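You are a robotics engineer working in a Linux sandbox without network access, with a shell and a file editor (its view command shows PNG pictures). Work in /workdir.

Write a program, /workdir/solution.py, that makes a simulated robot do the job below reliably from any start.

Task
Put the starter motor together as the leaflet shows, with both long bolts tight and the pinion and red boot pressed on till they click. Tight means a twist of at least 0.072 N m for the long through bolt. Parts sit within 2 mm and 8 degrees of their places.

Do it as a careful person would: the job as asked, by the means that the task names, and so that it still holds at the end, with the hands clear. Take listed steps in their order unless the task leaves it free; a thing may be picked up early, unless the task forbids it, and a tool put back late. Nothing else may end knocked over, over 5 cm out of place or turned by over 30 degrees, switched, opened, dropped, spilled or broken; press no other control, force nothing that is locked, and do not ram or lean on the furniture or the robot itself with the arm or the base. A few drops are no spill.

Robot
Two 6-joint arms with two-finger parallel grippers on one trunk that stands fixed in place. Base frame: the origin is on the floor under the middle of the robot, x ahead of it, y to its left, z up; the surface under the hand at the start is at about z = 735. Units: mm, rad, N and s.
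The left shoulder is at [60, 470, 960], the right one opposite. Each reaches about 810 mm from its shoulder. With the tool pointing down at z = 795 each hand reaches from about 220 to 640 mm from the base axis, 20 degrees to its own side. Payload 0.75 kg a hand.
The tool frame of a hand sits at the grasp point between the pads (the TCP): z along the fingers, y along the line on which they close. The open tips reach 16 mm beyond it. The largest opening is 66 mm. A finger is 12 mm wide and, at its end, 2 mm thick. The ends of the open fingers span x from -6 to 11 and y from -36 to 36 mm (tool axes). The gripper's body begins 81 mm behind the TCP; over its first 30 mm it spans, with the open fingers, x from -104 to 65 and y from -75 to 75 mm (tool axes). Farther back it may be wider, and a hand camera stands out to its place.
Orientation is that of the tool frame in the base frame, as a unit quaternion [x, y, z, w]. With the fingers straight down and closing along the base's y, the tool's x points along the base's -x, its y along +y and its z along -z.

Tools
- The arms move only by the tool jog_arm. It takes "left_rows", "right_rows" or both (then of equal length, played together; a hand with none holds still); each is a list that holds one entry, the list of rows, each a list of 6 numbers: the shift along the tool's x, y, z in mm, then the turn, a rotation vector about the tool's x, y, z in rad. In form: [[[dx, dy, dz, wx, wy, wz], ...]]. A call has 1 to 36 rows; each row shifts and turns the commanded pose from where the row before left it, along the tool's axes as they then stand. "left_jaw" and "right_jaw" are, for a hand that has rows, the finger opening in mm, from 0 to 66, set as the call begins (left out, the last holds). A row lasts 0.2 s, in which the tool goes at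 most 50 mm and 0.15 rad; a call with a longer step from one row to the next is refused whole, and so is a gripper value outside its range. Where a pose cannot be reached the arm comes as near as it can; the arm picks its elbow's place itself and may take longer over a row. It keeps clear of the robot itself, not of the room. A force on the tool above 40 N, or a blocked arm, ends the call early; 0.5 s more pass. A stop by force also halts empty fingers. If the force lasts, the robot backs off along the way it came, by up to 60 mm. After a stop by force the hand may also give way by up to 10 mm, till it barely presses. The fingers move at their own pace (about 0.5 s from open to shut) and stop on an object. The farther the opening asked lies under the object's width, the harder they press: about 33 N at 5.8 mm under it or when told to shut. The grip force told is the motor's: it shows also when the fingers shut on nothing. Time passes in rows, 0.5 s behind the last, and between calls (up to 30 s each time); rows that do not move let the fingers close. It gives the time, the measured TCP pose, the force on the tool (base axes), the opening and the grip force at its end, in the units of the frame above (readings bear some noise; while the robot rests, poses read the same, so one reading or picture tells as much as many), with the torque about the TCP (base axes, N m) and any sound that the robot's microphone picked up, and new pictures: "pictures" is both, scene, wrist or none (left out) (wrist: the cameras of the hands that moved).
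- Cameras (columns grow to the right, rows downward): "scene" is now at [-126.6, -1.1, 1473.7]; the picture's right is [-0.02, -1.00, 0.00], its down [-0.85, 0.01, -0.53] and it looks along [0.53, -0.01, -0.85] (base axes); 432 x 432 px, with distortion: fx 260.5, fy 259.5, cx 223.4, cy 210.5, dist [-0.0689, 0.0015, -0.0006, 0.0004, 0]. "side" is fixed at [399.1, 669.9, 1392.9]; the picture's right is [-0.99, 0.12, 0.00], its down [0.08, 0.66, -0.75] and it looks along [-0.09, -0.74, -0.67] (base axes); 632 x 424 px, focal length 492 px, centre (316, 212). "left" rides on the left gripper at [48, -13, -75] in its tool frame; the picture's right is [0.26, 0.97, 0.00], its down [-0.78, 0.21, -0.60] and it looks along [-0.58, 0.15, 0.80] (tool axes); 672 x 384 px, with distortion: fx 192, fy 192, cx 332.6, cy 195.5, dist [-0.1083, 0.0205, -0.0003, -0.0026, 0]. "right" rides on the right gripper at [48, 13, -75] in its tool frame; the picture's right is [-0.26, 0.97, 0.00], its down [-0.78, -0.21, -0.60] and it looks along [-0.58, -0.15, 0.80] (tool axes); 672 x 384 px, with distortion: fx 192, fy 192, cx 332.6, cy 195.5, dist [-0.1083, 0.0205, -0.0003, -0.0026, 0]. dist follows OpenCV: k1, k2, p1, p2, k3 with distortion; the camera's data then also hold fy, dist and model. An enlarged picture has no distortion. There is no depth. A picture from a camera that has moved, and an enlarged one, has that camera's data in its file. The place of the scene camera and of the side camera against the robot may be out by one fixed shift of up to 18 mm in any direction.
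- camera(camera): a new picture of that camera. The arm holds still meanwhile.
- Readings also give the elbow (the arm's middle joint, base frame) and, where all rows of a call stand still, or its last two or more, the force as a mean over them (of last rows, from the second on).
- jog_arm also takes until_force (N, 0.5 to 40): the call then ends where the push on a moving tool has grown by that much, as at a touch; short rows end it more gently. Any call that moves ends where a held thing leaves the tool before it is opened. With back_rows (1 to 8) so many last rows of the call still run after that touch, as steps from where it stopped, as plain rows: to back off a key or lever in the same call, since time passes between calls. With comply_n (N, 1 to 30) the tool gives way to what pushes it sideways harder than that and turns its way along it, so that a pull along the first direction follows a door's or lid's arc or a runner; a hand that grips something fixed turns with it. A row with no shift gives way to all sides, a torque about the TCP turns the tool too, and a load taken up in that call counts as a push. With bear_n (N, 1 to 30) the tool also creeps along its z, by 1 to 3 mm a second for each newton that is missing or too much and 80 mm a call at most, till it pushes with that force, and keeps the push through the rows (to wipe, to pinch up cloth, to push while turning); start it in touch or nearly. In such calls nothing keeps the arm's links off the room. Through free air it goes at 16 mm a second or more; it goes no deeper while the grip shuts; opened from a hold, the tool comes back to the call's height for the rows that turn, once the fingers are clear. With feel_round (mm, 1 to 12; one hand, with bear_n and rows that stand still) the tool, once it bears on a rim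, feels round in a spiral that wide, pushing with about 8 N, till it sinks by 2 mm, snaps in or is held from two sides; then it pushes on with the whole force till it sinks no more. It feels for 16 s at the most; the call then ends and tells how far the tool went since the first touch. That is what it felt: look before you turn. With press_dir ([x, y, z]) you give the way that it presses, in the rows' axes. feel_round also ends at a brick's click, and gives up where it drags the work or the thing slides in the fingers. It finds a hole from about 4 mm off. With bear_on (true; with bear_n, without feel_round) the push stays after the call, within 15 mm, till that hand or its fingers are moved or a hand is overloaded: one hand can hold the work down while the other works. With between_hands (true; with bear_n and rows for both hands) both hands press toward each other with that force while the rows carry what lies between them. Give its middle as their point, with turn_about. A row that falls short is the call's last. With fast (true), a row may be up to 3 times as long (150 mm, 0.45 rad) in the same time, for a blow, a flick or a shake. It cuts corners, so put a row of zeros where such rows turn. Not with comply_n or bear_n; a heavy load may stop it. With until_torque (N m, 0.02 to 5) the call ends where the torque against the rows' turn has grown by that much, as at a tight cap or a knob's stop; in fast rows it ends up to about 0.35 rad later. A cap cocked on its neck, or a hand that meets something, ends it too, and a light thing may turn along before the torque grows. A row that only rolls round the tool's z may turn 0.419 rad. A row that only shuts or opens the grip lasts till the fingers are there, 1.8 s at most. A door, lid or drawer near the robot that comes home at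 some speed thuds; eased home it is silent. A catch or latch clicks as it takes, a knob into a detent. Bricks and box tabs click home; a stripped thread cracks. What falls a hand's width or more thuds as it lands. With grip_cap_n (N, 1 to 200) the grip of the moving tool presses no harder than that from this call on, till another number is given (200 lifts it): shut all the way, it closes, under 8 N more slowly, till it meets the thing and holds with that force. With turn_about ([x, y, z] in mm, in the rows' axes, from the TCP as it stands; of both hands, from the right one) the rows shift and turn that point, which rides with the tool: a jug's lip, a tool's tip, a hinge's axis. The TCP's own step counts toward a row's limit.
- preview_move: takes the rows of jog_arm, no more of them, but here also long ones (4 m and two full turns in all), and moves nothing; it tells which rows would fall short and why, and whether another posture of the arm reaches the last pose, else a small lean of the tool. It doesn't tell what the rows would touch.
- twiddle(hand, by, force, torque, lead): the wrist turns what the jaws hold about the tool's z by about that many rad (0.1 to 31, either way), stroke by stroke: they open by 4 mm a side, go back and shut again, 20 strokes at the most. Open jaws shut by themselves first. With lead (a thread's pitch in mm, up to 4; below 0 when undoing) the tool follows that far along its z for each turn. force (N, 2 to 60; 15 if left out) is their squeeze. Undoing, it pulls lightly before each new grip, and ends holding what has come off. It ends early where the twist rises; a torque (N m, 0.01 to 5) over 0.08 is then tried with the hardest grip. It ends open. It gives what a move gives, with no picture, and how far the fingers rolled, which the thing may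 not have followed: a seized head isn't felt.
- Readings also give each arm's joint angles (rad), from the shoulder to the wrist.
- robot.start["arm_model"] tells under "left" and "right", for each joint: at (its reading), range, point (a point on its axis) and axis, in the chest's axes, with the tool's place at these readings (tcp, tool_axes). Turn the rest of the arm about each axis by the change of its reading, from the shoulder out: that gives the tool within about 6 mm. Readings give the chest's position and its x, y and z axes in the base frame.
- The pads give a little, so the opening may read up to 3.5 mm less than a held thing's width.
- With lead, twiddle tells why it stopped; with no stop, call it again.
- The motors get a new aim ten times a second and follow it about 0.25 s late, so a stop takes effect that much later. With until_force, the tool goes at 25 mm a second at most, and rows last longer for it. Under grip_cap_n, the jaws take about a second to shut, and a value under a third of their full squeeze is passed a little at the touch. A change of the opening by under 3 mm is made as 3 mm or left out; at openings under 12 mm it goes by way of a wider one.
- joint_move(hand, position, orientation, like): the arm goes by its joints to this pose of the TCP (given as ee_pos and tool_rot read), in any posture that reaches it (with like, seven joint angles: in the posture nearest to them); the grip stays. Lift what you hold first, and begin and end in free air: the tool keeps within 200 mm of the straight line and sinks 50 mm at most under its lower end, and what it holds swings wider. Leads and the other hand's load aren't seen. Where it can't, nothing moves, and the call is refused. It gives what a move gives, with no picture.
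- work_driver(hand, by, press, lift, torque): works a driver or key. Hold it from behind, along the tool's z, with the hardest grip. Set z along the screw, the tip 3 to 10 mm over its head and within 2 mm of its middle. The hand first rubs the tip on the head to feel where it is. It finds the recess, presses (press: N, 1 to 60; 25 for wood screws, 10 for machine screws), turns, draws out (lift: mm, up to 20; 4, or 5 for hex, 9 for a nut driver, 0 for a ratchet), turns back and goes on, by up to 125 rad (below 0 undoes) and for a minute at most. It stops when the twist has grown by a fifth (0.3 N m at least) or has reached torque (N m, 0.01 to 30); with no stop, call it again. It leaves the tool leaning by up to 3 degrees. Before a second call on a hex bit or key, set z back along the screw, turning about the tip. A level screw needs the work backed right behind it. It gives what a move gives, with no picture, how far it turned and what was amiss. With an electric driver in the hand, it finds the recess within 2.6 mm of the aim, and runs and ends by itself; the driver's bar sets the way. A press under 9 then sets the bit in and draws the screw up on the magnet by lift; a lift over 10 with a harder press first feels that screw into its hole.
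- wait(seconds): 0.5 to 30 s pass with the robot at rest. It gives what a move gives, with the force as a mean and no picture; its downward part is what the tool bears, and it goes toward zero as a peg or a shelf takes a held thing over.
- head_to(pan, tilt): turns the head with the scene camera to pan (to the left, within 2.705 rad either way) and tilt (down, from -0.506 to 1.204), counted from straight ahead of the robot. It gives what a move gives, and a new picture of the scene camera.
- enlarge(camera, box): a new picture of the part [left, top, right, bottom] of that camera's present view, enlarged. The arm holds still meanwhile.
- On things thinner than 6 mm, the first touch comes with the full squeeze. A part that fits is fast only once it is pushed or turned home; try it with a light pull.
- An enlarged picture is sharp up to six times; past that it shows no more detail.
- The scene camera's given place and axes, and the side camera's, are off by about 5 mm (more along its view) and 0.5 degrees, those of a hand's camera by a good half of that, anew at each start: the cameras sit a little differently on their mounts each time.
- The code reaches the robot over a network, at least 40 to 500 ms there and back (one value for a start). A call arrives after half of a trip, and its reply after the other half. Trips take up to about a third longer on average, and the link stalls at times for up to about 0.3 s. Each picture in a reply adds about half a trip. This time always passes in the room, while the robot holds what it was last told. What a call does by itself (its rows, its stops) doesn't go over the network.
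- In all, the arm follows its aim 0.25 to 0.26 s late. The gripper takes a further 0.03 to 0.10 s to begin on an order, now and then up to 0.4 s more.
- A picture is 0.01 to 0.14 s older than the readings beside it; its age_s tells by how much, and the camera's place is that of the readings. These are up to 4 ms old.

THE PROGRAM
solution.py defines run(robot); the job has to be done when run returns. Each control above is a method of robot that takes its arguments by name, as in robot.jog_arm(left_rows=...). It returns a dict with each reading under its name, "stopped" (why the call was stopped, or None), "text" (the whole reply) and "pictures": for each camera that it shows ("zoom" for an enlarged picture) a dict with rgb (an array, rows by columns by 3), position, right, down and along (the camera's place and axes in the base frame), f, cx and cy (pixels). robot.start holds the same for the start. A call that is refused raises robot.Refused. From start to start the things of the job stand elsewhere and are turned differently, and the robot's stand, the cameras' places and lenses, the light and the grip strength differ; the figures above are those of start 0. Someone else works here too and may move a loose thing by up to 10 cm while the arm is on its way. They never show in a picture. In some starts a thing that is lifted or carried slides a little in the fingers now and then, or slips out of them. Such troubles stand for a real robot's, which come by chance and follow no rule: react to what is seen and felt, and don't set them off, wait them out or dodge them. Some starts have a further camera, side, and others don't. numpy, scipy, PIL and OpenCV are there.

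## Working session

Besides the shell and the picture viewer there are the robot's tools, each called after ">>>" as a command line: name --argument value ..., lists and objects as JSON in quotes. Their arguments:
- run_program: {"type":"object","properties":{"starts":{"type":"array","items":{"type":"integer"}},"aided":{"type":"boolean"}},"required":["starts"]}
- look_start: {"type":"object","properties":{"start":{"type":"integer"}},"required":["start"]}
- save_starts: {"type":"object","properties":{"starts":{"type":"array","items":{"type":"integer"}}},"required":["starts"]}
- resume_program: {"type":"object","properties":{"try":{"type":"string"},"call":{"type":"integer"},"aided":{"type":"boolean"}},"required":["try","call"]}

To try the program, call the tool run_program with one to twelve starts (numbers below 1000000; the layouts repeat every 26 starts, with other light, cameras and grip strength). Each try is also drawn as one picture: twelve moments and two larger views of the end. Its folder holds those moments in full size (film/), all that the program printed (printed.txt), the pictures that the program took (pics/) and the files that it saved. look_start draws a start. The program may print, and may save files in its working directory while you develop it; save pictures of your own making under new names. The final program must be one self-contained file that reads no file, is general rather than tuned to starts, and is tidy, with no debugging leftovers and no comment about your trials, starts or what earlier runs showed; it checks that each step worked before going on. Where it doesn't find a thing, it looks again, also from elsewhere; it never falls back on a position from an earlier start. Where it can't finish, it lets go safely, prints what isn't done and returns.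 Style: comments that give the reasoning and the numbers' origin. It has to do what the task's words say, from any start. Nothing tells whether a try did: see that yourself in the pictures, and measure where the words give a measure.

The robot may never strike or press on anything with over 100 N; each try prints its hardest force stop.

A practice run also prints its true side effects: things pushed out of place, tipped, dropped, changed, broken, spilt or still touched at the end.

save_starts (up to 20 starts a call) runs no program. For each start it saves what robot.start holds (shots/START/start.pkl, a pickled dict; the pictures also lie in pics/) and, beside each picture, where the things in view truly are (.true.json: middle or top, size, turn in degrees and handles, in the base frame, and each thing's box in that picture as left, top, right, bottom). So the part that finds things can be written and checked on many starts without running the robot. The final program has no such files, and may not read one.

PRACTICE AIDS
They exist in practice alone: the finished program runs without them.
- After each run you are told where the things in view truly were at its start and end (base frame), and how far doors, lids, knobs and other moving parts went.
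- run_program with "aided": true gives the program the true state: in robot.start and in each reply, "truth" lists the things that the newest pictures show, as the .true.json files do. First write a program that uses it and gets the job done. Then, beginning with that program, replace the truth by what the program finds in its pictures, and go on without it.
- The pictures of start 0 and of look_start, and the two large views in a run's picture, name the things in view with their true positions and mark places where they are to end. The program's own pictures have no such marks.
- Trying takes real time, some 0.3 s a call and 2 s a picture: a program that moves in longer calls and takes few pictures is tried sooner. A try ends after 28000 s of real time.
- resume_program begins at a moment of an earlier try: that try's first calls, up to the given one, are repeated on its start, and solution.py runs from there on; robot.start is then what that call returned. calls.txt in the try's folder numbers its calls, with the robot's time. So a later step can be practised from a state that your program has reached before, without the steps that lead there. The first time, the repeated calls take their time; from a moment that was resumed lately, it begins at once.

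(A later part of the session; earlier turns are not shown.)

```bash
cd /workdir; cat src/a_geom.py src/b_shapes.py src/c_view.py src/d_hand.py
```

```text
import contextlib
import functools
import itertools
import math
from typing import NamedTuple

import cv2
import numpy as np
from scipy.optimize import least_squares
from scipy.spatial import ConvexHull
from scipy.spatial.transform import Rotation

# ---------------------------------------------------------------------------
# Poses: 4 x 4 matrices, lengths in mm
# ---------------------------------------------------------------------------

X, Y, Z = np.eye(3)
DEG = math.pi / 180


def unit(v):
    v = np.asarray(v, float)
    return v / (np.linalg.norm(v, axis=-1, keepdims=True) + 1e-12)


def rot(vector):
    return cv2.Rodrigues(np.asarray(vector, float))[0]


def rotvec(matrix):
    return Rotation.from_matrix(matrix).as_rotvec()


def pose(position=(0, 0, 0), axes=np.eye(3)):
    T = np.eye(4)
    T[:3, :3] = axes
    T[:3, 3] = position
    return T


def inv(T):
    return pose(-T[:3, :3].T @ T[:3, 3], T[:3, :3].T)


def apply(T, points):
    return np.asarray(points, float) @ T[:3, :3].T + T[:3, 3]


def spin(angle):
    return pose(axes=rot(Z * angle))


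def up(height):
    return pose(Z * height)


def nudge(T, step):
    """T shifted by step[:3] and turned about its own origin by step[3:]."""
    return pose(T[:3, 3] + step[:3], rot(step[3:]) @ T[:3, :3])


def gap(A, B):
    """The step that takes A to B."""
    return np.r_[B[:3, 3] - A[:3, 3], rotvec(B[:3, :3] @ A[:3, :3].T)]


def angle_between(a, b):
    return math.atan2(np.linalg.norm(np.cross(a, b)), np.dot(a, b))


def align(a, b):
    """The least rotation that takes direction a to direction b."""
    axis = np.cross(a, b)
    if np.linalg.norm(axis) < 1e-9:
        axis = np.cross(a, X if abs(a[0]) < 0.9 else Y)
    return rot(unit(axis) * angle_between(a, b))


def wrap(angle, period=2 * math.pi):
    return (angle + period / 2) % period - period / 2


def heading(T):
    return math.atan2(T[1, 0], T[0, 0])


# ---------------------------------------------------------------------------
# Solid models: they tell which edges a camera sees
# ---------------------------------------------------------------------------

class Lathe:
    """A solid of revolution about local z. The profile is a list of (r, z)
    corners; a third entry 0 marks a corner that shows no sharp edge."""

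    def __init__(self, profile, at=(0, 0)):
        self.at = np.array([at[0], at[1], 0.0])
        self.corners = np.array([(*c, 1)[:3] for c in profile], float)
        self.start = self.corners[:, :2]
        self.span = np.roll(self.start, -1, 0) - self.start
        real = self.start[:, 0] + self.start[:, 0] + self.span[:, 0] > 0
        self.start, self.span = self.start[real], self.span[real]
        r, z = self.corners[:, 0].max(), self.corners[:, 1]
        self.bounds = self.at + list(itertools.product((-r, r), (-r, r), (z.min(), z.max())))

    def edges(self, eye, pitch):
        """Points and tangents on the corner circles and the outlines of the walls."""
        points, tangents = [], []
        for r, z, sharp in self.corners:
            if sharp and r > 0:
                n = max(10, int(2 * math.pi * r / pitch))
                a = (np.arange(n) + 0.5) * 2 * math.pi / n
                points.append(np.c_[r * np.cos(a), r * np.sin(a), np.full(n, z)])
                tangents.append(np.c_[-np.sin(a), np.cos(a), np.zeros(n)])
        e = eye - self.at
        for (r, z), (dr, dz) in zip(self.start, self.span):
            if abs(dz) < 1.1:
                continue
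            c = (r + (e[2] - z) * dr / dz) / (math.hypot(e[0], e[1]) + 1e-9)
            if abs(c) < 0.97:
                n = max(2, int(math.hypot(dr, dz) / pitch))
                s = (np.arange(n) + 0.5) / n
                for a in math.atan2(e[1], e[0]) + np.array([-1, 1]) * math.acos(c):
                    out = np.array([math.cos(a), math.sin(a), 0])
                    points.append(np.outer(r + s * dr, out) + np.outer(z + s * dz, Z))
                    tangents.append(np.tile(unit(dr * out + dz * Z), (n, 1)))
        if not points:
            return np.zeros((0, 3)), np.zeros((0, 3))
        return np.vstack(points) + self.at, np.vstack(tangents)

    def hit(self, eye, rays):
        """For each ray eye + t * ray, the first t > 0 on the surface, else inf."""
        e = eye - self.at
        (r, z), (dr, dz) = self.start.T, self.span.T
        rr = (rays[:, :2] ** 2).sum(1)[:, None]
        er = (rays[:, :2] @ e[:2])[:, None]
        ee = e[:2] @ e[:2]
        rz = rays[:, 2:] + 1e-12
        flat = np.abs(dz) < 1e-9
        t = (z[flat] - e[2]) / rz
        s = (np.sqrt(np.maximum(ee + 2 * er * t + rr * t * t, 0)) - r[flat]) / dr[flat]
        found = [np.where((s >= 0) & (s <= 1) & (t > 0), t, np.inf)]
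        r, z, dz, slope = r[~flat], z[~flat], dz[~flat], dr[~flat] / dz[~flat]
        r0, r1 = r + slope * (e[2] - z), slope * rz
        a, b, c = rr - r1 * r1 + 1e-12, er - r0 * r1, ee - r0 * r0
        square = b * b - a * c
        root = np.sqrt(np.maximum(square, 0))
        for t in ((-b - root) / a, (-b + root) / a):
            s = (e[2] + t * rz - z) / dz
            found.append(np.where((square > 0) & (s >= 0) & (s <= 1) & (t > 0), t, np.inf))
        return np.hstack(found).min(1)

    def cloud(self, pitch):
        """Points all over the surface."""
        rings = []
        for start, span in zip(self.start, self.span):
            n = math.ceil(np.linalg.norm(span) / pitch)
            for r, z in start + np.outer(np.arange(n + 1) / max(n, 1), span):
                a = np.linspace(0, 2 * math.pi, math.ceil(2 * math.pi * r / pitch) + 1, endpoint=False)
                rings.append(np.c_[r * np.cos(a), r * np.sin(a), np.full(len(a), z)])
        return np.vstack(rings) + self.at


class Hull:
    """A convex solid, given by its corners."""

    def __init__(self, corners, drawn=True):
        hull = ConvexHull(np.asarray(corners, float))
        self.corners, self.bounds, self.faces = hull.points, hull.points, hull.simplices
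        self.planes = np.unique(hull.equations.round(5), axis=0)
        self.lines, self.creases = [], []  # sharp edges; blunt ones, which only show in outline
        for i, near in enumerate(hull.neighbors if drawn else []):
            for k, j in enumerate(near):
                line, planes = hull.points[np.delete(hull.simplices[i], k)], hull.equations[[i, j]]
                if i < j and planes[0, :3] @ planes[1, :3] < 0.68:
                    self.lines.append(line)
                elif i < j and planes[0, :3] @ planes[1, :3] < 0.999:
                    self.creases.append((line, planes))

    def edges(self, eye, pitch):
        points, tangents = [np.zeros((0, 3))], [np.zeros((0, 3))]
        for a, b in self.lines + [line for line, planes in self.creases if np.prod(planes @ [*eye, 1]) < 0]:
            n = max(1, int(np.linalg.norm(b - a) / pitch))
            points.append(a + np.outer((np.arange(n) + 0.5) / n, b - a))
            tangents.append(np.tile(unit(b - a), (n, 1)))
        return np.vstack(points), np.vstack(tangents)

    def hit(self, eye, rays):
        rate = rays @ self.planes[:, :3].T + 1e-12
        t = -(self.planes[:, :3] @ eye + self.planes[:, 3]) / rate
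        enter = np.where(rate < 0, t, -np.inf).max(1)
        leave = np.where(rate > 0, t, np.inf).min(1)
        return np.where((enter < leave) & (enter > 0), enter, np.inf)

    def cloud(self, pitch):
        points = []
        for a, b, c in self.corners[self.faces]:
            n = math.ceil(max(np.linalg.norm([a - b, b - c, c - a], axis=1)) / pitch)
            i, j = np.triu_indices(n + 1)
            points.append(a + np.outer(i / n, b - a) + np.outer((n - j) / n, c - a))
        return np.vstack(points)

    def distance(self, points):
        """How far the points lie outside (a little too small off the corners)."""
        return (points @ self.planes[:, :3].T + self.planes[:, 3]).max(1)


class Placed:
    """A solid at the pose T, so that several parts can be fitted as one body. T may also squash it."""

    def __init__(self, solid, T):
        self.solid, self.T, self.back = solid, T, np.linalg.inv(T)

    def edges(self, eye, pitch):
        points, tangents = self.solid.edges(apply(self.back, eye), pitch)
        return apply(self.T, points), tangents @ self.T[:3, :3].T

    def hit(self, eye, rays):
        return self.solid.hit(apply(self.back, eye), rays @ self.back[:3, :3].T)


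def prism(outline, z0, z1, drawn=True):
    return Hull([(x, y, z) for x, y in outline for z in (z0, z1)], drawn)


def box(x0, x1, y0, y1, z0, z1, drawn=True):
    return prism([(x0, y0), (x1, y0), (x1, y1), (x0, y1)], z0, z1, drawn)


def circle(r, z, at=(0, 0)):
    """A mark or shallow hole: only its outline counts."""
    return Lathe([(r, z - 0.01), (r + 0.01, z, 0), (r, z, 0)], at)


def surface(solids, pitch=2.5):
    points = np.vstack([solid.cloud(pitch) for solid in solids])
    return points[np.unique((points / (0.5 * pitch)).round(), axis=0, return_index=True)[1]]


def depth_along(bodies, eye, rays):
    """First hit of each ray on any of the bodies: (solids, pose) pairs."""
    t = np.full(len(rays), np.inf)
    for solids, T in bodies:
        local_eye, local_rays = apply(inv(T), eye), rays @ T[:3, :3]
        for solid in solids:
            t = np.minimum(t, solid.hit(local_eye, local_rays))
    return t


def visible_edges(solids, T, view, pitch, others=()):
    """The edge points and tangents (model frame) of a body that the view shows."""
    eye = apply(inv(T), view.eye)
    points, tangents = map(np.vstack, zip(*(s.edges(eye, pitch) for s in solids)))
    world = apply(T, points)
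    keep = view.shows(world, 3)
    points, tangents, world = points[keep], tangents[keep], world[keep]
    rays = world - view.eye
    reach = np.linalg.norm(rays, axis=1)
    # A ray that grazes a round wall meets it a little before the outline: try
    # a ray 0.12 mm to either side, and take the point if either gets there.
    side = unit(np.cross(rays, tangents @ T[:3, :3].T))
    own = [depth_along([(solids, T)], view.eye, rays + k * 0.12 * side) for k in (-1, 1)]
    keep = np.maximum(*own) > 1 - 0.3 / reach
    # What other bodies hide is known less well, so keep 0.8 mm from their outlines.
    others = [*others, *view.near]
    if others:
        for k in (-1, 1):
            keep[keep] = depth_along(others, view.eye, (rays + k * 0.8 * side)[keep]) > 1 - 1.0 / reach[keep]
    # Circles that are seen edge on crowd their points into one line; it counts only once.
    cells = (view.project(world[keep]) / (0.7 * pitch * view.scale(T[:3, 3]))).round()
    keep[keep] = np.isin(np.arange(len(cells)), np.unique(cells, axis=0, return_index=True)[1])
    return points[keep], tangents[keep]


# ---------------------------------------------------------------------------
# Pictures, and fitting a model's edges to them
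# ---------------------------------------------------------------------------

def camera_pose(picture):
    axes = np.c_[picture["right"], picture["down"], picture["along"]]
    return pose(picture["position"], Rotation.from_matrix(axes).as_matrix())


class View:
    """A picture and the pose T of the camera that took it."""

    def __init__(self, picture, T=None):
        self.rgb = picture["rgb"]
        self.height, self.width = self.rgb.shape[:2]
        self.f = np.array([picture["f"], picture.get("fy", picture["f"])], float)
        self.centre = np.array([picture["cx"], picture["cy"]], float)
        self.dist = picture.get("dist")
        self.T = camera_pose(picture) if T is None else T
        self.near = []  # the bodies that ride with the camera and hide things from it
        self._slopes = {}

    @property
    def eye(self):
        return self.T[:3, 3]

    @property
    def matrix(self):
        return np.array([[self.f[0], 0, self.centre[0]], [0, self.f[1], self.centre[1]], [0, 0, 1]])

    def reduced(self, factor):
        """The same view with fewer pixels."""
        rgb = cv2.resize(self.rgb, None, fx=factor, fy=factor, interpolation=cv2.INTER_AREA)
        (f, fy), (cx, cy) = self.f * factor, (self.centre + 0.5) * factor - 0.5
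        view = View({"rgb": rgb, "f": f, "fy": fy, "cx": cx, "cy": cy, "dist": self.dist}, self.T)
        view.near = self.near
        return view

    def project(self, points):
        local = (np.asarray(points, float) - self.eye) @ self.T[:3, :3]
        xy = local[..., :2] / np.maximum(local[..., 2:], 1e-3)
        if self.dist is not None:
            k1, k2, p1, p2, k3 = self.dist
            x, y = xy[..., 0], xy[..., 1]
            r2 = np.minimum(x * x + y * y, 6.0)
            g = 1 + r2 * (k1 + r2 * (k2 + r2 * k3))
            xy = np.stack([x * g + 2 * p1 * x * y + p2 * (r2 + 2 * x * x),
                           y * g + p1 * (r2 + 2 * y * y) + 2 * p2 * x * y], -1)
        return xy * self.f + self.centre

    def rays(self, pixels):
        xy = (np.asarray(pixels, float).reshape(-1, 2) - self.centre) / self.f
        if self.dist is not None:
            xy = cv2.undistortPoints(xy[:, None], np.eye(3), np.asarray(self.dist, float))[:, 0]
        return unit(np.c_[xy, np.ones(len(xy))] @ self.T[:3, :3].T)

    def at_height(self, pixels, z):
        rays = self.rays(pixels)
        return self.eye + rays * (z - self.eye[2]) / rays[:, 2:]

    def mask(self, body, others=()):
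        """The pixels that show this body."""
        solids, T = body
        corners = self.project(apply(T, np.vstack([solid.bounds for solid in solids])))
        low, high = (np.clip(c, 0, [self.width, self.height]).astype(int) for c in (corners.min(0), corners.max(0) + 1))
        pixels = np.stack(np.meshgrid(*map(np.arange, low, high)), -1).reshape(-1, 2)
        rays = self.rays(pixels)
        seen = pixels[depth_along([body], self.eye, rays) < depth_along(others, self.eye, rays)]
        mask = np.zeros((self.height, self.width), bool)
        mask[seen[:, 1], seen[:, 0]] = True
        return mask

    def shows(self, points, margin=0):
        u, v = np.moveaxis(self.project(points), -1, 0)
        ahead = (np.asarray(points, float) - self.eye) @ self.T[:3, 2] > 5
        return ahead & (u >= margin) & (v >= margin) & (u < self.width - 1 - margin) & (v < self.height - 1 - margin)

    def scale(self, point):
        """Pixels per mm at a point."""
        return self.f[0] / max((point - self.eye) @ self.T[:3, 2], 5.0)

    def slopes(self, blur):
        """The colour gradient as a tensor (xx, xy, yy). It is taken against the level midway between
        an edge's two sides, so that neither its size nor its place depends on the light. Colour
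        counts double, since shading and wood grain change brightness more than hue."""
        if blur not in self._slopes:
            image, window = cv2.GaussianBlur(self.rgb.astype(np.float32), (0, 0), blur), np.ones((int(8 * blur) + 1,) * 2)
            level = cv2.blur((cv2.dilate(image, window) + cv2.erode(image, window)) / 2 + 25, (3, 3))
            gx, gy = (cv2.Scharr(image, cv2.CV_32F, *d) * (blur / 32) / level for d in ((1, 0), (0, 1)))
            gx, gy = (2 * g - g.mean(2, keepdims=True) for g in (gx, gy))
            self._slopes[blur] = np.dstack([(gx * gx).mean(2), (gx * gy).mean(2), (gy * gy).mean(2)])
        return self._slopes[blur]

    def strength(self, pixels, normals, blur):
        """How much the picture changes across edges with these normals, less
        what it changes along them. pixels: (edges, trials, 2)."""
        pixels = pixels.astype(np.float32)
        t = cv2.remap(self.slopes(blur), pixels[..., 0], pixels[..., 1], cv2.INTER_LINEAR)
        nx, ny = normals[:, :1].astype(np.float32), normals[:, 1:].astype(np.float32)
        across = t[..., 0] * nx * nx + 2 * t[..., 1] * nx * ny + t[..., 2] * ny * ny
        along = t[..., 0] + t[..., 2] - across
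        return np.sqrt(np.maximum(across - 4 * along, 0))


# A step of some 7 % in brightness gives this strength; grain stays well under it.
EDGE_LEVEL = 0.025
# A model laid on the wrong thing finds about this share of its edges.
CHANCE = 0.2


def edge_pixels(view, T, points, tangents):
    world = apply(T, points)
    pixels = view.project(world)
    run = unit(view.project(world + 0.05 * tangents @ T[:3, :3].T) - pixels)
    return pixels, np.c_[-run[:, 1], run[:, 0]]


def saturate(strength):
    return strength ** 2 / (strength ** 2 + EDGE_LEVEL ** 2)


def nearest_edges(view, pixels, normals, reach, blur):
    """For each edge point: the offset along its normal to the likeliest edge
    in the picture within about `reach` pixels, and a weight for it."""
    offsets = np.arange(-math.ceil(2.5 * reach + 1), math.ceil(2.5 * reach + 1) + 0.1, 0.5)
    s = view.strength(pixels[:, None] + offsets[None, :, None] * normals[:, None], normals, blur)
    left, mid, right = s[:, :-2], s[:, 1:-1], s[:, 2:]
    peak = (mid > left) & (mid >= right)
    where = offsets[1:-1] + 0.25 * (left - right) / np.minimum(left - 2 * mid + right, -1e-9) * peak
    weight = peak * saturate(mid) * np.exp(-0.5 * (where / reach) ** 2)
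    total = weight.sum(1) + 1e-9
    return (weight * where).sum(1) / total, total / (total + 0.3)


def best_shift(view, pixels, normals, radius, step, blur):
    """The shift of the whole outline that lays it best on edges, and its score."""
    ticks = np.arange(-math.ceil(radius / step), math.ceil(radius / step) + 1) * step
    shifts = np.stack(np.meshgrid(ticks, ticks), -1).reshape(-1, 2)
    shifts = shifts[np.linalg.norm(shifts, axis=1) <= radius + step / 2][:32000]
    score = saturate(view.strength(pixels[:, None] + shifts[None], normals, blur)).mean(0)
    return shifts[score.argmax()], score.max()


def pixel_jacobian(view, world, normals, pivot):
    """How far each edge point moves along its normal for each part of a step."""
    base = view.project(world)
    gradient = np.stack([((view.project(world + 0.01 * d) - base) * normals).sum(1) for d in (X, Y, Z)], 1) / 0.01
    return np.hstack([gradient, np.cross(world - pivot, gradient)])


class Fit(NamedTuple):
    T: np.ndarray
    share: float  # of the model's visible edges, found in the picture
    length: float  # of those edges, in pixels
    covariance: np.ndarray

    @property
    def evidence(self):
        """Edges found count for the pose, edges missed against it."""
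        return (self.share - CHANCE) * self.length


def fit_edges(solids, T, views, spread, others=(), start=4.0, anchor=None):
    """Refine the pose T of a body on the edges in the views. spread: how far
    (3 mm, 3 rad, along the world's axes) the pose may lie from the anchor; start: how many pixels."""
    anchor = T if anchor is None else anchor
    prior = np.diag(1 / np.square(spread)) if np.ndim(spread) == 1 else np.linalg.inv(spread)
    reaches = [r for r in (12.0, 8.0, 5.5, 4.0, 2.8, 2.0, 1.4, 1.0) if r <= start] + [0.8]
    for stage, reach in enumerate(reaches):
        if stage % 3 == 0:
            edges = [visible_edges(solids, T, v, 3 / v.scale(T[:3, 3]), others) for v in views]
        for _ in range(2):
            H, g, found = prior.copy(), prior @ gap(T, anchor), np.zeros(0)
            for view, (points, tangents) in zip(views, edges):
                if len(points) < 8:
                    continue
                pixels, normals = edge_pixels(view, T, points, tangents)
                offset, weight = nearest_edges(view, pixels, normals, reach, 1.0 if reach < 3 else 2.0)
                J = pixel_jacobian(view, apply(T, points), normals, T[:3, 3])
                # Neighbouring points err together, so each counts as if 1.5 px unsure.
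                w = weight / max(1.5, reach) ** 2
                H += J.T @ (J * w[:, None])
                g += J.T @ (w * offset)
                found = np.r_[found, weight]
            T = nudge(T, np.linalg.solve(H, g))
    return Fit(T, found.sum() / max(len(found), 1), 3 * len(found), np.linalg.inv(H))


def slide_to_edges(solids, T, view, radius, others=()):
    """Move T across the line of sight, by up to radius mm, to where its edges fit best."""
    scale = view.scale(T[:3, 3])
    points, tangents = visible_edges(solids, T, view, 5 / scale, others)
    if len(points) < 8:
        return T, -np.inf
    every = max(1, len(points) // 250)
    pixels, normals = edge_pixels(view, T, points[::every], tangents[::every])
    step = max(1.5, radius * scale / 30)
    shift, score = best_shift(view, pixels, normals, radius * scale, step, 2.0 if step < 3 else 3.0)
    centre = apply(T, points.mean(0))
    old, new = view.rays([view.project(centre), view.project(centre) + shift])
    return nudge(T, np.r_[(new - old) * np.linalg.norm(centre - view.eye), 0, 0, 0]), (score - 1.5 * CHANCE) * len(points)


def match(solids, guesses, view, doubt, spread, others, keep=2, start=8):
    """The best fit that comes of these guesses, each up to `doubt` mm off across the view."""
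    slid = sorted((slide_to_edges(solids, T, view, doubt, others) for T in guesses), key=lambda s: -s[1])
    best = max((fit_edges(solids, T, [view], spread, others, start) for T, _ in slid[:keep]), key=lambda fit: fit.evidence)
    return fit_edges(solids, best.T, [view], spread, others, 2)


# ---------------------------------------------------------------------------
# The hand's shape in the tool frame, measured on pictures of it
# ---------------------------------------------------------------------------

TIP = 16.0  # the fingertips' z
TIP_MIDDLE = 3.5  # the x of the middle of their 10 mm edge
# Cross sections of a finger: z, x from and to, y from and to (outward from the tip's inner face).
FINGER_SECTIONS = [(TIP, -1.5, 8.5, -0.12, 1.65), (-4, -8.5, 12.43, 1.84, 10.54), (-26, -17, 17.5, 3.9, 20),
                   (-33, -20, 22, 4.6, 23), (-45, -26, 30, 5.5, 27), (-56, -23, 24, 4, 27), (-78, -21, 21, 3, 26)]
PALM = [box(-25, 23, -77, 77, -110, -77, False),  # the rail that the fingers run on
        box(20, 69, -26, 26, -102, -67, False),  # the camera
        box(-108, -20, -28, 28, -155, -81, False),  # an empty camera mount
        box(-38, 38, -42, 42, -240, -105, False)]  # motors and wrist


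@functools.lru_cache(maxsize=64)
def finger_pair(opening):
    solids = []
    for side in (-1, 1):
        for first, last in ((0, 1), (1, 2), (2, 6)):
            corners = [(x, side * (opening / 2 + y), z) for z, x0, x1, y0, y1 in FINGER_SECTIONS[first:last + 1]
                       for x in (x1, x0) for y in (y0, y1)]
            solids.append(Hull(corners, False))
            if first == 0:
                # The edges near the tip that the hand's camera sees.
                solids[-1].lines = [solids[-1].corners[[a, b]] for a, b in ((0, 2), (0, 1), (2, 6), (1, 5), (0, 4))]
    return solids


def fingers(opening):
    return finger_pair(round(opening, 1))


def hand_axes(yaw, tilt, roll=0.0):
    """Tool axes with the fingers down and the camera looking along yaw; tilt
    leans the fingers toward yaw, roll leans them sideways."""
    return rot(Z * yaw) @ rot(-Y * tilt) @ rot(X * roll) @ np.diag([-1.0, 1.0, -1.0])
```

```bash
cd /workdir; cat src/e_arm.py src/f_parts.py
```

```text
# ---------------------------------------------------------------------------
# One arm: its kinematics, their errors, and moves that allow for joint friction
# ---------------------------------------------------------------------------

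MOVING_JOINTS = [0, 1, 3, 4, 5, 6]  # the model's third joint is rigid
WAIST, SHOULDER, ELBOW, FOREARM, PITCH, ROLL = range(6)
UPPER_ARM, LOWER_ARM, HAND_LENGTH = 306.0, 300.0, 200.0  # from the arm model
STRETCH = 597.0  # shoulder to wrist: the elbow is then still bent by 20 degrees
LEAST_RISE = 10 * DEG  # of the upper arm: the shoulder's range ends at 8.7 degrees
# How far the true arm may differ from the read one: offset, sag and play of the six joints (rad;
# the makers speak of 2 to 6 degrees), a shift of the whole arm (mm), and the hand's seat (mm, rad).
ERROR_SPREAD = np.r_[0.02, 0.015, 0.015, 0.04, 0.03, 0.06, [0.01] * 6, [0.004] * 6, [15] * 3, [1] * 3, [0.005] * 3]
STIFFNESS = np.array([143, 220, 340, 62, 148, 8]) * 1e3  # of the joints, N mm per rad; from pressing on the bench


class Trouble(Exception):
    """A step did not go as it should."""


class Lost(Trouble):
    """The motor is not where it was last seen."""


class Missing(Trouble):
    """A part is nowhere on the bench."""


class Stopped(Trouble):
    """The robot ended a move early."""


class Arm:
    """Joint angles q are always as the motors read them. The true hand lies
    where `true_pose` puts it, once `errors` has been calibrated."""

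    def __init__(self, robot, side):
        self.robot, self.side = robot, side
        model = robot.start["arm_model"][side]
        chest = pose(robot.start["chest position"], np.array(robot.start["chest axes"]).T)
        self.rest = np.array(model["at"])[MOVING_JOINTS]
        self.limits = np.array(model["range"])[MOVING_JOINTS]
        self.points = apply(chest, np.array(model["point"])[MOVING_JOINTS])
        self.axes = unit(np.array(model["axis"])[MOVING_JOINTS] @ chest[:3, :3].T)
        self.home = chest @ pose(model["tcp"], Rotation.from_matrix(np.array(model["tool_axes"]).T).as_matrix())
        self.errors = np.zeros(len(ERROR_SPREAD))
        self.drift = np.zeros(6)  # what `dead_band` has learned of this arm
        self.hold, self.clicks = None, 0
        self.take(robot.start)
        self.aim, self.aim_known = self.read, False
        self.lens = robot.start["pictures"][side]
        self.mount = self.told_mount = inv(self.read) @ camera_pose(self.lens)

    # -- kinematics

    def forward(self, q, jacobian=False):
        R, t, axes, points = np.eye(3), np.zeros(3), [], []
        for axis, point, turn in zip(self.axes, self.points, q - self.rest):
            axes.append(R @ axis)
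            points.append(R @ point + t)
            step = rot(axis * turn)
            t, R = t + R @ (point - step @ point), R @ step
        T = pose(t, R) @ self.home
        if not jacobian:
            return T
        axes, arms = np.array(axes).T, (T[:3, 3] - np.array(points)).T
        return T, np.vstack([axes[[1, 2, 0]] * arms[[2, 0, 1]] - axes[[2, 0, 1]] * arms[[1, 2, 0]], axes])

    def inverse(self, T, q):
        """The angles near q at which the model gives T; None if it is out of reach."""
        scale = np.array([1, 1, 1, HAND_LENGTH, HAND_LENGTH, HAND_LENGTH])
        q = np.array(q, float)
        for _ in range(40):
            now, J = self.forward(q, True)
            miss, J = gap(now, T) * scale, J * scale[:, None]
            if np.abs(miss).max() < 0.01:
                return q
            step = np.linalg.solve(J.T @ J + np.eye(6), J.T @ miss)
            q += step * min(1, 0.3 / np.abs(step).max())
        return None

    def offsets(self, q, errors):
        """True minus read joint angles: a fixed part, and sag and play under the hand's weight."""
        T, J = self.forward(q, True)
        x, y = -0.5 * HAND_LENGTH * T[:2, 2]
        lever = J[2] + J[3] * y - J[4] * x
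        return errors[:6] + errors[6:12] * lever / 400 + errors[12:18] * np.tanh(lever / 15)

    def true_pose(self, q, errors=None):
        e = self.errors if errors is None else errors
        return pose(e[18:21]) @ self.forward(q + self.offsets(q, e)) @ pose(e[21:24], rot(e[24:27]))

    def solve(self, T, near=None):
        """The read angles that bring the true hand to T: next to `near`, or else with the elbow up."""
        e = self.errors
        T = pose(-e[18:21]) @ T @ inv(pose(e[21:24], rot(e[24:27])))
        if near is None:
            was, new = (wrist_of(P) - self.points[SHOULDER] for P in (self.home, T))
            swing = wrap(math.atan2(new[1], new[0]) - math.atan2(was[1], was[0]))
            near = np.array([self.rest[WAIST] + swing * self.axes[WAIST, 2], 0.6, 1.4, 0, 1.0, 0])
            near[ROLL] = heading(inv(self.forward(near)) @ T) * (self.axes[ROLL] @ self.home[:3, 2])
        true = self.inverse(T, near + self.offsets(near, e))
        q = None if true is None else true - self.offsets(true - self.offsets(near, e), e)
        if q is None or (q < self.limits[:, 0]).any() or (q > self.limits[:, 1]).any():
            raise Trouble(f"the {self.side} arm cannot reach")
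        return q

    @property
    def shoulder(self):
        return self.points[SHOULDER] + self.errors[18:21]

    def strain(self, T):
        """For an array of tool poses: about 0 if easy, more near the arm's limits, inf beyond them."""
        fingers_way, reach = T[..., :3, 2], wrist_of(T) - self.shoulder
        d = np.linalg.norm(reach, axis=-1)
        rise, slope = (np.arcsin(reach[..., 2] / d) + way * np.arccos(np.clip((d * d + a * a - b * b) / (2 * d * a), -1, 1))
                       for way, a, b in ((1, UPPER_ARM, LOWER_ARM), (-1, LOWER_ARM, UPPER_ARM)))
        forearm = unit(reach * [1, 1, 0]) * np.cos(slope)[..., None] + Z * np.sin(slope)[..., None]
        hinge = unit(np.cross(forearm, fingers_way))
        pitch, roll, twist = (np.arccos(np.clip((a * b).sum(-1), -1, 1)) for a, b in (
            (forearm, fingers_way), (hinge, T[..., :3, 1]), (hinge, unit(np.cross(Z, reach)))))
        # The straighter the elbow, the less exactly the hand comes to rest.
        cost = (np.maximum(d - 520, 0) / 25) ** 2 + (np.maximum(np.abs(pitch - 1.1) - 0.5, 0) / 0.15) ** 2
        # The wrist locks up when straight, and the hand meets the forearm when bent far.
        able = (d < STRETCH) & (d > 260) & (rise > LEAST_RISE) & (pitch > 0.3) & (pitch < 1.8) & (roll < 2.75) & (twist < 1.5)
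        return np.where(able, cost + (roll / 2) ** 4 + twist ** 2, np.inf)

    def within_reach(self, T):
        """T, drawn toward the shoulder as far as it has to be."""
        reach = wrist_of(T) - self.shoulder
        excess = np.linalg.norm(reach[:2]) - math.sqrt(max(STRETCH ** 2 - reach[2] ** 2, 0))
        return pose(-unit(reach * [1, 1, 0]) * max(excess, 0)) @ T

    # -- readings and pictures

    def take(self, reply):
        def get(name):
            return np.array(reply[f"{self.side}_{name}"], float)

        self.reply = reply
        self.clicks += any(sound in str(reply.get("heard")) for sound in ("snap", "click"))
        self.read = pose(get("ee_pos"), Rotation.from_quat(get("tool_rot")).as_matrix())
        # Angles and orientation are good to 0.7 mrad, the position to 0.05 mm: weigh them so.
        angles = get("joint angles")[MOVING_JOINTS]
        T, J = self.forward(angles, True)
        weight = np.repeat([7e-4 / 0.05, 1], 3) ** 2
        self.q = angles + np.linalg.solve(J.T * weight @ J + np.eye(6), J.T * weight @ gap(T, self.read))
        self.force, self.width, self.squeeze = get("contact_force"), float(get("grip_width")), float(get("grip_force"))
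        return reply

    @property
    def tool(self):
        return self.true_pose(self.q)

    @property
    def rolled(self):
        """How far the wrist is rolled about the tool's z."""
        return self.q[ROLL] * np.sign(self.axes[ROLL] @ self.home[:3, 2])

    def view_of(self, picture):
        q = self.inverse(camera_pose(picture) @ inv(self.told_mount), self.q)
        self.q = self.q if q is None else q
        view = View(picture, self.tool @ self.mount)
        view.q, view.tool, view.near = self.q, self.tool, [(fingers(self.width), self.tool)]
        return view

    def look(self, points):
        """A picture, enlarged to just hold these points."""
        frame = zoom_frame(View(self.lens, self.tool @ self.mount), points)
        return self.view_of(self.robot.enlarge(camera=self.side, box=frame)["pictures"]["zoom"])

    # -- moves

    def play(self, commands, jaw=None, **options):
        """Command these joint angles, one row each."""
        if jaw is not None:
            options[f"{self.side}_jaw"] = float(np.clip(jaw, 0, 66))
        rows = []
        for q in commands:
            start = self.aim
            whole = gap(start, self.forward(q))
            parts = max(1, math.ceil(np.linalg.norm(whole[:3]) / 49), math.ceil(np.linalg.norm(whole[3:]) / 0.148))
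            for k in range(parts):
                step = inv(self.aim) @ nudge(start, whole * (k + 1) / parts)
                # The robot reads rows to 0.1 mm and 0.1 mrad; its aim is the sum of what it read.
                shift, turn = step[:3, 3].round(1), rotvec(step[:3, :3]).round(4)
                self.aim = self.aim @ pose(shift, rot(turn))
                rows.append([*shift.tolist(), *turn.tolist()])
        self.send(rows, **options)

    def send(self, rows, **options):
        for first in range(0, len(rows), 36):
            try:
                self.take(self.robot.jog_arm(**{f"{self.side}_rows": [rows[first:first + 36]]}, **options))
            except self.robot.Refused as refusal:
                self.lose_aim()
                raise Trouble(f"a move was refused: {refusal}")
            if self.reply["stopped"] or "out of reach" in self.reply["text"]:
                self.lose_aim()
                raise Stopped(f"the {self.side} arm stopped: {self.reply['stopped'] or 'out of reach'}")

    def lose_aim(self):
        """The robot has set the aim itself, to about where the hand is."""
        self.aim, self.aim_known = self.read, False

    def find_aim(self):
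        """Only joint_move sets the aim outright: send it to where the hand already is."""
        if not self.aim_known:
            aim = self.forward(self.q + self.dead_band(self.q)[0])
            place, turn = aim[:3, 3].round(1), Rotation.from_matrix(aim[:3, :3]).as_quat().round(4)
            try:
                self.take(self.robot.joint_move(hand=self.side, position=place.tolist(), orientation=turn.tolist()))
            except self.robot.Refused:
                return
            self.aim, self.aim_known = pose(place, Rotation.from_quat(turn).as_matrix()), True

    def dead_band(self, q):
        """A joint stays put while its command lies within `friction` of its angle plus `sag`.
        The figures (mrad) come from moving each joint to and fro at several reaches."""
        T, J = self.forward(q, True)
        reach = np.linalg.norm((T[:3, 3] - 150 * T[:3, 2] - self.points[SHOULDER])[:2])
        sag = np.array([0, 2.9 - 0.059 * reach, -4.7, 0, -1.3, 0]) + [0, 0, 0, 0.03, 0.035, 0] * J[2]
        friction = np.array([2.3, 7 + 0.0272 * reach, 6, 2.1, 4, 2.4])
        return sag / 1000 + self.drift, friction / 1000

    def follow(self, angles, free=True, **options):
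        """Take the joints through these angles, each command leading its joint by the
        friction. The last row takes the lead off again, or the joints would creep on."""
        self.find_aim()
        start, last, way, commands = self.q, self.q, np.zeros(6), []
        for q in angles:
            moves = np.abs(q - last) > 6e-4
            way, last = np.where(moves, np.sign(q - last), way), np.where(moves, q, last)
            sag, friction = self.dead_band(q)
            commands.append(q + sag + way * friction)
        self.play(commands + commands[-1:] * 2 + [angles[-1] + sag], **options)
        if free:
            slid = np.abs(self.q - start) > 0.012
            self.drift = np.clip(self.drift + 0.15 * slid * np.clip(angles[-1] - self.q, -0.005, 0.005), -0.01, 0.01)

    def line(self, T, start=None, pace=12.0):
        """Joint angles along the straight way to T."""
        q = self.q if start is None else start
        begin = self.true_pose(q)
        whole, angles = gap(begin, T), []
        for share in eased(max(np.linalg.norm(whole[:3]) / pace, np.linalg.norm(whole[3:]) / 0.08)):
            q = self.solve(nudge(begin, whole * share), q)
            angles.append(q)
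        return angles

    def sweep(self, start, end):
        """Joint angles along the even turn of all joints from start to end."""
        way = np.linalg.norm(self.forward(end)[:3, 3] - self.forward(start)[:3, 3])
        return [start + (end - start) * share for share in eased(max(way / 32, np.abs(end - start).max() / 0.1))]

    def go(self, T, pace=12.0, **options):
        self.follow(self.line(T, pace=pace), **options)

    def bear(self, push, rows=3):
        """Press straight down from where the hand is. Each joint's command is set off by what
        the push will bend it, so the hand stays put; friction takes up some 7 N of the push."""
        self.find_aim()
        lever = self.forward(self.q, True)[1][2]
        self.play([self.q + self.dead_band(self.q)[0] - lever * push / STIFFNESS] * rows)

    def roll(self, angle, pace=0.41, **options):
        """Turn the hand about its own axis, all else at rest."""
        count = max(math.ceil(abs(angle) / pace), 1)
        step = round(angle / count, 4)
        self.aim = self.aim @ spin(step * count)
        self.send([[0, 0, 0, 0, 0, step]] * count, **options)

    def set_jaw(self, opening, rows=3, **options):
        self.send([[0] * 6] * rows, **{f"{self.side}_jaw": opening}, **options)

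    def settle(self, T, point, across, along, tries):
        """Bring a point of the hand to where it lies for the tool pose T. Each call lands
        about 0.45 mm off at random, so it may take a few; the demands ease off as they go."""
        steady = np.zeros(3)
        for count, ease in enumerate(np.linspace(1, 1.6, tries)):
            miss = apply(T, point) - apply(self.tool, point)
            turned = np.abs(gap(self.tool, T)[3:]).max()
            if math.hypot(*miss[:2]) < across * ease and abs(miss[2]) < along * ease and turned < DEG * ease:
                return
            # What stays of the miss from call to call is made up for.
            steady = np.clip(steady + 0.25 * miss * (count > 0), -1.2, 1.2)
            self.go(pose(steady) @ T)


def wrist_of(T):
    return T[..., :3, 3] - HAND_LENGTH * T[..., :3, 2]


def eased(steps):
    """Shares of a way of so many full steps, starting and ending gently."""
    if steps < 0.6:
        return np.ones(1)
    n = math.ceil(steps) + 2
    speed = np.minimum(np.minimum(np.arange(n) + 1, n - np.arange(n) - 0.4), 2.5)
    return np.cumsum(speed) / speed.sum()


def zoom_frame(view, points):
    """The box in the camera's whole field that holds the points, in the field's own shape."""
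    pixels = view.project(points)
    size = np.array([view.width, view.height])
    low, high = np.clip(pixels.min(0), 0, size), np.clip(pixels.max(0), 0, size)
    half = size * np.clip(((high - low) / size).max(), 1 / 6, 1) / 2
    middle = np.clip((low + high) / 2, half, size - half)
    return [int(round(v)) for v in (*(middle - half), *(middle + half))]


CUBE_DIRECTIONS = unit([d for d in itertools.product((-1, 0, 1), repeat=3) if any(d)])


def ball(centre, radius):
    """Points that stand for a ball, to frame a picture with."""
    return np.asarray(centre) + radius * CUBE_DIRECTIONS


# ---------------------------------------------------------------------------
# The parts, measured on enlarged pictures. Each model stands on z = 0 the way
# up that it goes into the motor, whose axis is the bracket's z.
# ---------------------------------------------------------------------------

ENDS = "ends"


class Kind:
    """solids: the shape. paints: its colours, the most telling first. grips: (point between the
    fingertips, width, direction in which the fingers close: an angle about z, None for any, or
    ENDS for along z). fold: how many turns about z look alike (0: any)."""

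    def __init__(self, name, solids, paints, grips=(), fold=0):
        self.name, self.solids, self.paints, self.grips, self.fold = name, solids, paints, grips, fold
        self.cloud = surface(solids)
        self.height = self.cloud[:, 2].max()
        self.radius = np.hypot(self.cloud[:, 0], self.cloud[:, 1]).max()
        self.middle = Z * self.height / 2
        self.outline = self.cloud[ConvexHull(self.cloud).vertices]
        self.size = max(self.radius, self.height / 2)
        self.topples = self.height > self.radius


def standing_poses(kind):
    return [spin(yaw * DEG) for yaw in (np.arange(0, 360 / kind.fold, 14) if kind.fold else [0])]


def rest_poses(kind):
    """The turns in which a kind can rest on a flat top."""
    poses = standing_poses(kind)
    if kind.topples:
        if kind is not HOUSING:  # which is alike at both ends
            poses += [pose(axes=rot(X * math.pi)) @ R for R in poses]
        poses += [spin(yaw * DEG) @ pose(axes=rot(Y * 90 * DEG)) @ spin(roll * DEG)
                  for yaw in range(0, 360, 18 if kind.size < 30 else 9) for roll in ((0, 90) if kind.fold == 2 else (0,))]
    return poses


def turned(outline, angle):
    return np.array(outline) @ rot(Z * angle)[:2, :2].T


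def only_lines(hull, wanted):
    hull.lines, hull.creases = [line for line in hull.lines if wanted(line)], []
    return hull


# Colours against the board's wood, which takes out the light: log of red over green,
# of green over blue, and of brightness; then how far hue and brightness vary with shading.
WOOD, BENCH = (0, 0, -0.1, 0.08, 0.45), (-0.34, -0.43, -0.4, 0.08, 0.45)
PAPER, SILVER, STEEL = (-0.16, -0.27, 0.45, 0.08, 0.25), (-0.16, -0.27, 0.1, 0.06, 0.5), (-0.16, -0.27, -0.5, 0.07, 0.6)
BLACK, BROWN, COPPER = (-0.1, -0.2, -1.3, 0.2, 0.35), (0.2, -0.08, -0.3, 0.07, 0.4), (0.45, 0.1, -0.2, 0.15, 0.5)
RED, ORANGE = (0.75, -0.22, -0.4, 0.2, 0.5), (0.6, -0.03, -0.3, 0.17, 0.5)
BRASS, DARK_BRASS = (0.03, 0.36, -0.1, 0.12, 0.4), (0.3, 0.8, -0.8, 0.25, 0.6)

EAR = 34.0  # from the motor's axis to each bolt, along the bracket's y
STUD = -40.0  # the terminal stud, along the bracket's x
BOX = 14.7  # the middle of each brush box, along the holder's y

BRACKET = Kind("end bracket", [
    Lathe([(4.4, 0, 0), (30, 0, 0), (30, 10.1), (25.1, 10.1, 0), (25.1, 16.6), (24.2, 17.4), (23.05, 17.4),
           (23.05, 6.8, 0), (13.7, 6.8, 0), (13.7, 12), (11.85, 12), (11.3, 11.3), (11.3, 7.5, 0), (4.95, 7.5),
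           (4.4, 6.8)]),
    Lathe([(0, 6.8, 0), (6.95, 6.8), (6.95, 10.1), (3, 10.1, 0), (3, 21.5, 0), (2, 22.5), (0, 22.5, 0)], (STUD, 0)),
    only_lines(prism([(25, -17.9), (44.1, -30), (52, -27.9), (52, 27.9), (44.1, 30), (25, 17.9)], 0, 6.45),
               lambda line: line[:, 0].max() > 26 and line[:, 2].max() > 1),
    box(-48, -26, -8, 8, 0, 6.8, False),
    *(Lathe([(2.4, 0, 0), (6.83, 0, 0), (6.83, 10.5), (4.25, 10.5), (2.4, 8.7)], (0, y)) for y in (-EAR, EAR)),
    *(Lathe([(0, 6.8, 0), (1.97, 6.8, 0), (1.97, 17.2, 0), (1.13, 18.5), (0, 18.5, 0)], (x, 0)) for x in (-18, 18)),
    *(circle(3.27, 6.45, (44.1, y)) for y in (-20, 20))],
    [SILVER], [((0, 0, 12.5), 50.2, None)], fold=1)

BEARING = Kind("bearing", [
    Lathe([(3.97, 0, 0), (10.91, 0), (10.91, 5.95), (10.41, 6.95), (9.27, 6.95), (6.04, 6.95), (4.66, 6.95), (3.97, 6.2)])],
    [RED, SILVER], [((0, 0, 4.1), 22, None)])

HOLDER = Kind("brush holder", [
    Lathe([(11.43, 0), (22.32, 0), (22.32, 2.17), (11.43, 2.17)]),
    *(circle(2.37, 2.17, (x, 0)) for x in (-18, 18)),
    # Each box has a back, a sill, two sides and two lips.
    *(box(-6.37, 6.37, s * y0, s * y1, z0, z1) for s in (-1, 1)
      for y0, y1, z0, z1 in ((20.07, 21.21, 2.17, 9.06), (9.58, 12.09, 2, 2.22))),
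    *(box(k * x0, k * 7.6, s * y0, s * y1, 2.17, 9.06) for s in (-1, 1) for k in (-1, 1)
      for x0, y0, y1 in ((6.37, 9.3, 20.53), (5.23, 8.53, 9.3)))],
    [DARK_BRASS, BROWN],
    [((0, 0, 5.5), 42.4, 90 * DEG), ((0, BOX, 5.5), 15.2, 0), ((0, -BOX, 5.5), 15.2, 0)], fold=2)

BRUSH = Kind("brush", [
    Hull([(x * (5.97 - chamfer), y * (4.88 - chamfer), z) for x in (-1, 1) for y in (-1, 1)
          for chamfer, z in ((1.15, 0), (0, 1.85), (0, 12.2))]),
    Lathe([(0, 12.2, 0), (1.59, 12.2, 0), (1.59, 12.84), (0, 12.84, 0)])],
    [BLACK, STEEL], [((0, 0, 8), 12, 0), ((0, 0, 8), 9.8, 90 * DEG)], fold=2)

ARMATURE = Kind("armature", [
    Lathe([(0, 0, 0), (3, 0, 0), (3.82, 0.85), (3.82, 13.5, 0), (8.15, 14.9), (8.15, 25, 0), (15.1, 27.4, 0),
           (15.1, 30, 0), (17.37, 30), (17.37, 54.5), (15.1, 54.5, 0), (15.1, 57.9), (6, 60.7), (6, 64.2),
           (3.82, 64.2, 0), (3.82, 87.5), (3.05, 87.5, 0), (3.05, 98.6, 0), (2, 99.8), (0, 99.8, 0)])],
    [COPPER, STEEL], [((0, 0, 41), 35, None)])

RING = Kind("seal ring", [
    Lathe([(26.3, 0, 0), (27.9, 0, 0), (28.59, 0.8), (28.59, 2.1), (27.9, 2.9, 0), (26.3, 2.9, 0), (25.6, 2.1),
           (25.6, 0.8)])],
    # Squeezed from outside it gives and slips out, so it is taken by its wall.
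    [ORANGE], [((27.1 * math.cos(a), 27.1 * math.sin(a), 0.9), 3, a) for a in np.arange(0, 360, 20) * DEG])

HOUSING = Kind("housing", [
    Lathe([(25.56, 0, 0), (27.15, 0), (27.15, 56), (25.56, 56), (25.56, 42.4, 0), (20.12, 42.4), (18.77, 40.9, 0),
           (18.77, 15.1, 0), (20.12, 13.6, 0), (25.56, 13.6, 0)])],
    [BLACK], [((0, 0, 40), 54.3, None)])

SHIM = Kind("shim", [Lathe([(4.36, 0, 0), (8.99, 0, 0), (8.99, 1.6), (4.36, 1.6)])],
            [BRASS], [((0, 0, -2.2), 18, None)])

COVER = Kind("nose cover", [
    Lathe([(4.22, 0, 0), (24.1, 0, 0), (24.1, 4.72, 0), (28.44, 4.72), (28.44, 9.25), (12.26, 9.25, 0), (12.26, 21.4),
           (11.66, 22.1), (4.92, 22.1), (4.22, 21.4)]),
    *(Lathe([(2.61, 4.22, 0), (6.91, 4.22), (6.91, 9.9), (3.07, 9.9), (2.61, 9.45)], (0, y)) for y in (-34.15, 34.15))],
    [SILVER], [((0, 0, 12.5), 24.5, None)], fold=2)

BOLT = Kind("through bolt", [
    Lathe([(0, 0, 0), (1.9, 0, 0), (2.54, 0.6), (2.54, 69.8, 0), (4.47, 69.8), (4.47, 72.84), (3.63, 74), (2.86, 74),
           (0, 71, 0)])],
    [SILVER], [((0, 0, 69), 8.9, None)])

PINION = Kind("pinion", [
    Lathe([(3.24, 0, 0), (8.83, 0, 0), (8.83, 10.17, 0), (5.77, 10.17), (5.77, 13.22), (3.94, 13.22), (3.24, 12.6)]),
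    *(only_lines(prism(turned([(8.62, -1.99), (10.92, -1.29), (10.92, 1.29), (8.62, 1.99)], k * 40 * DEG), 0, 10.17),
                 lambda line: np.hypot(line[:, 0], line[:, 1]).max() > 10) for k in range(9))],
    [STEEL], [((0, 0, 4), 21.5, None)], fold=9)

BOOT = Kind("boot", [
    Lathe([(0, 12, 0), (3.36, 12, 0), (3.36, 0.97), (4.51, 0), (7.48, 0), (7.48, 12.72), (6.65, 15, 0), (5.2, 16.8, 0),
           (3.26, 18, 0), (0, 18, 0)])],
    [RED], [((0, 0, 7), 15, None), ((0, 0, 9), 18, ENDS)])

# The parts board, with its top at z = 0: the bolts' block, the armature's stand and the ring's rails.
BOARD_SIZE = 145, 300  # half its depth and width
BOARD = box(-BOARD_SIZE[0], BOARD_SIZE[0], -BOARD_SIZE[1], BOARD_SIZE[1], -10, 0)
FIXTURES = [box(89, 111, -266, -194, 0, 50), box(90, 120, 105, 135, 0, 16),
            box(-58, -2, 239, 243, 0, 8), box(-58, -2, 267, 271, 0, 8)]
BOARD_THICKNESS = 10.0
# Where the board's rails and holes can hold a part's foot.
RESTS = {BEARING: [(-30, 100, 8)], HOLDER: [(-30, 175, 8)], RING: [(-30, 255, 8)], SHIM: [(-30, -95, 8)],
         ARMATURE: [(105, 120, 4)], BOLT: [(100, -205, 0), (100, -255, 0)]}
# The leaflet is an A3 sheet that leans back by 25 degrees; the middle of its foot is the origin.
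LEAFLET = Hull([(x, y, z) for x, z in ((-1, 0), (193, 0), (115, 270)) for y in (-215, 215)], False)
```

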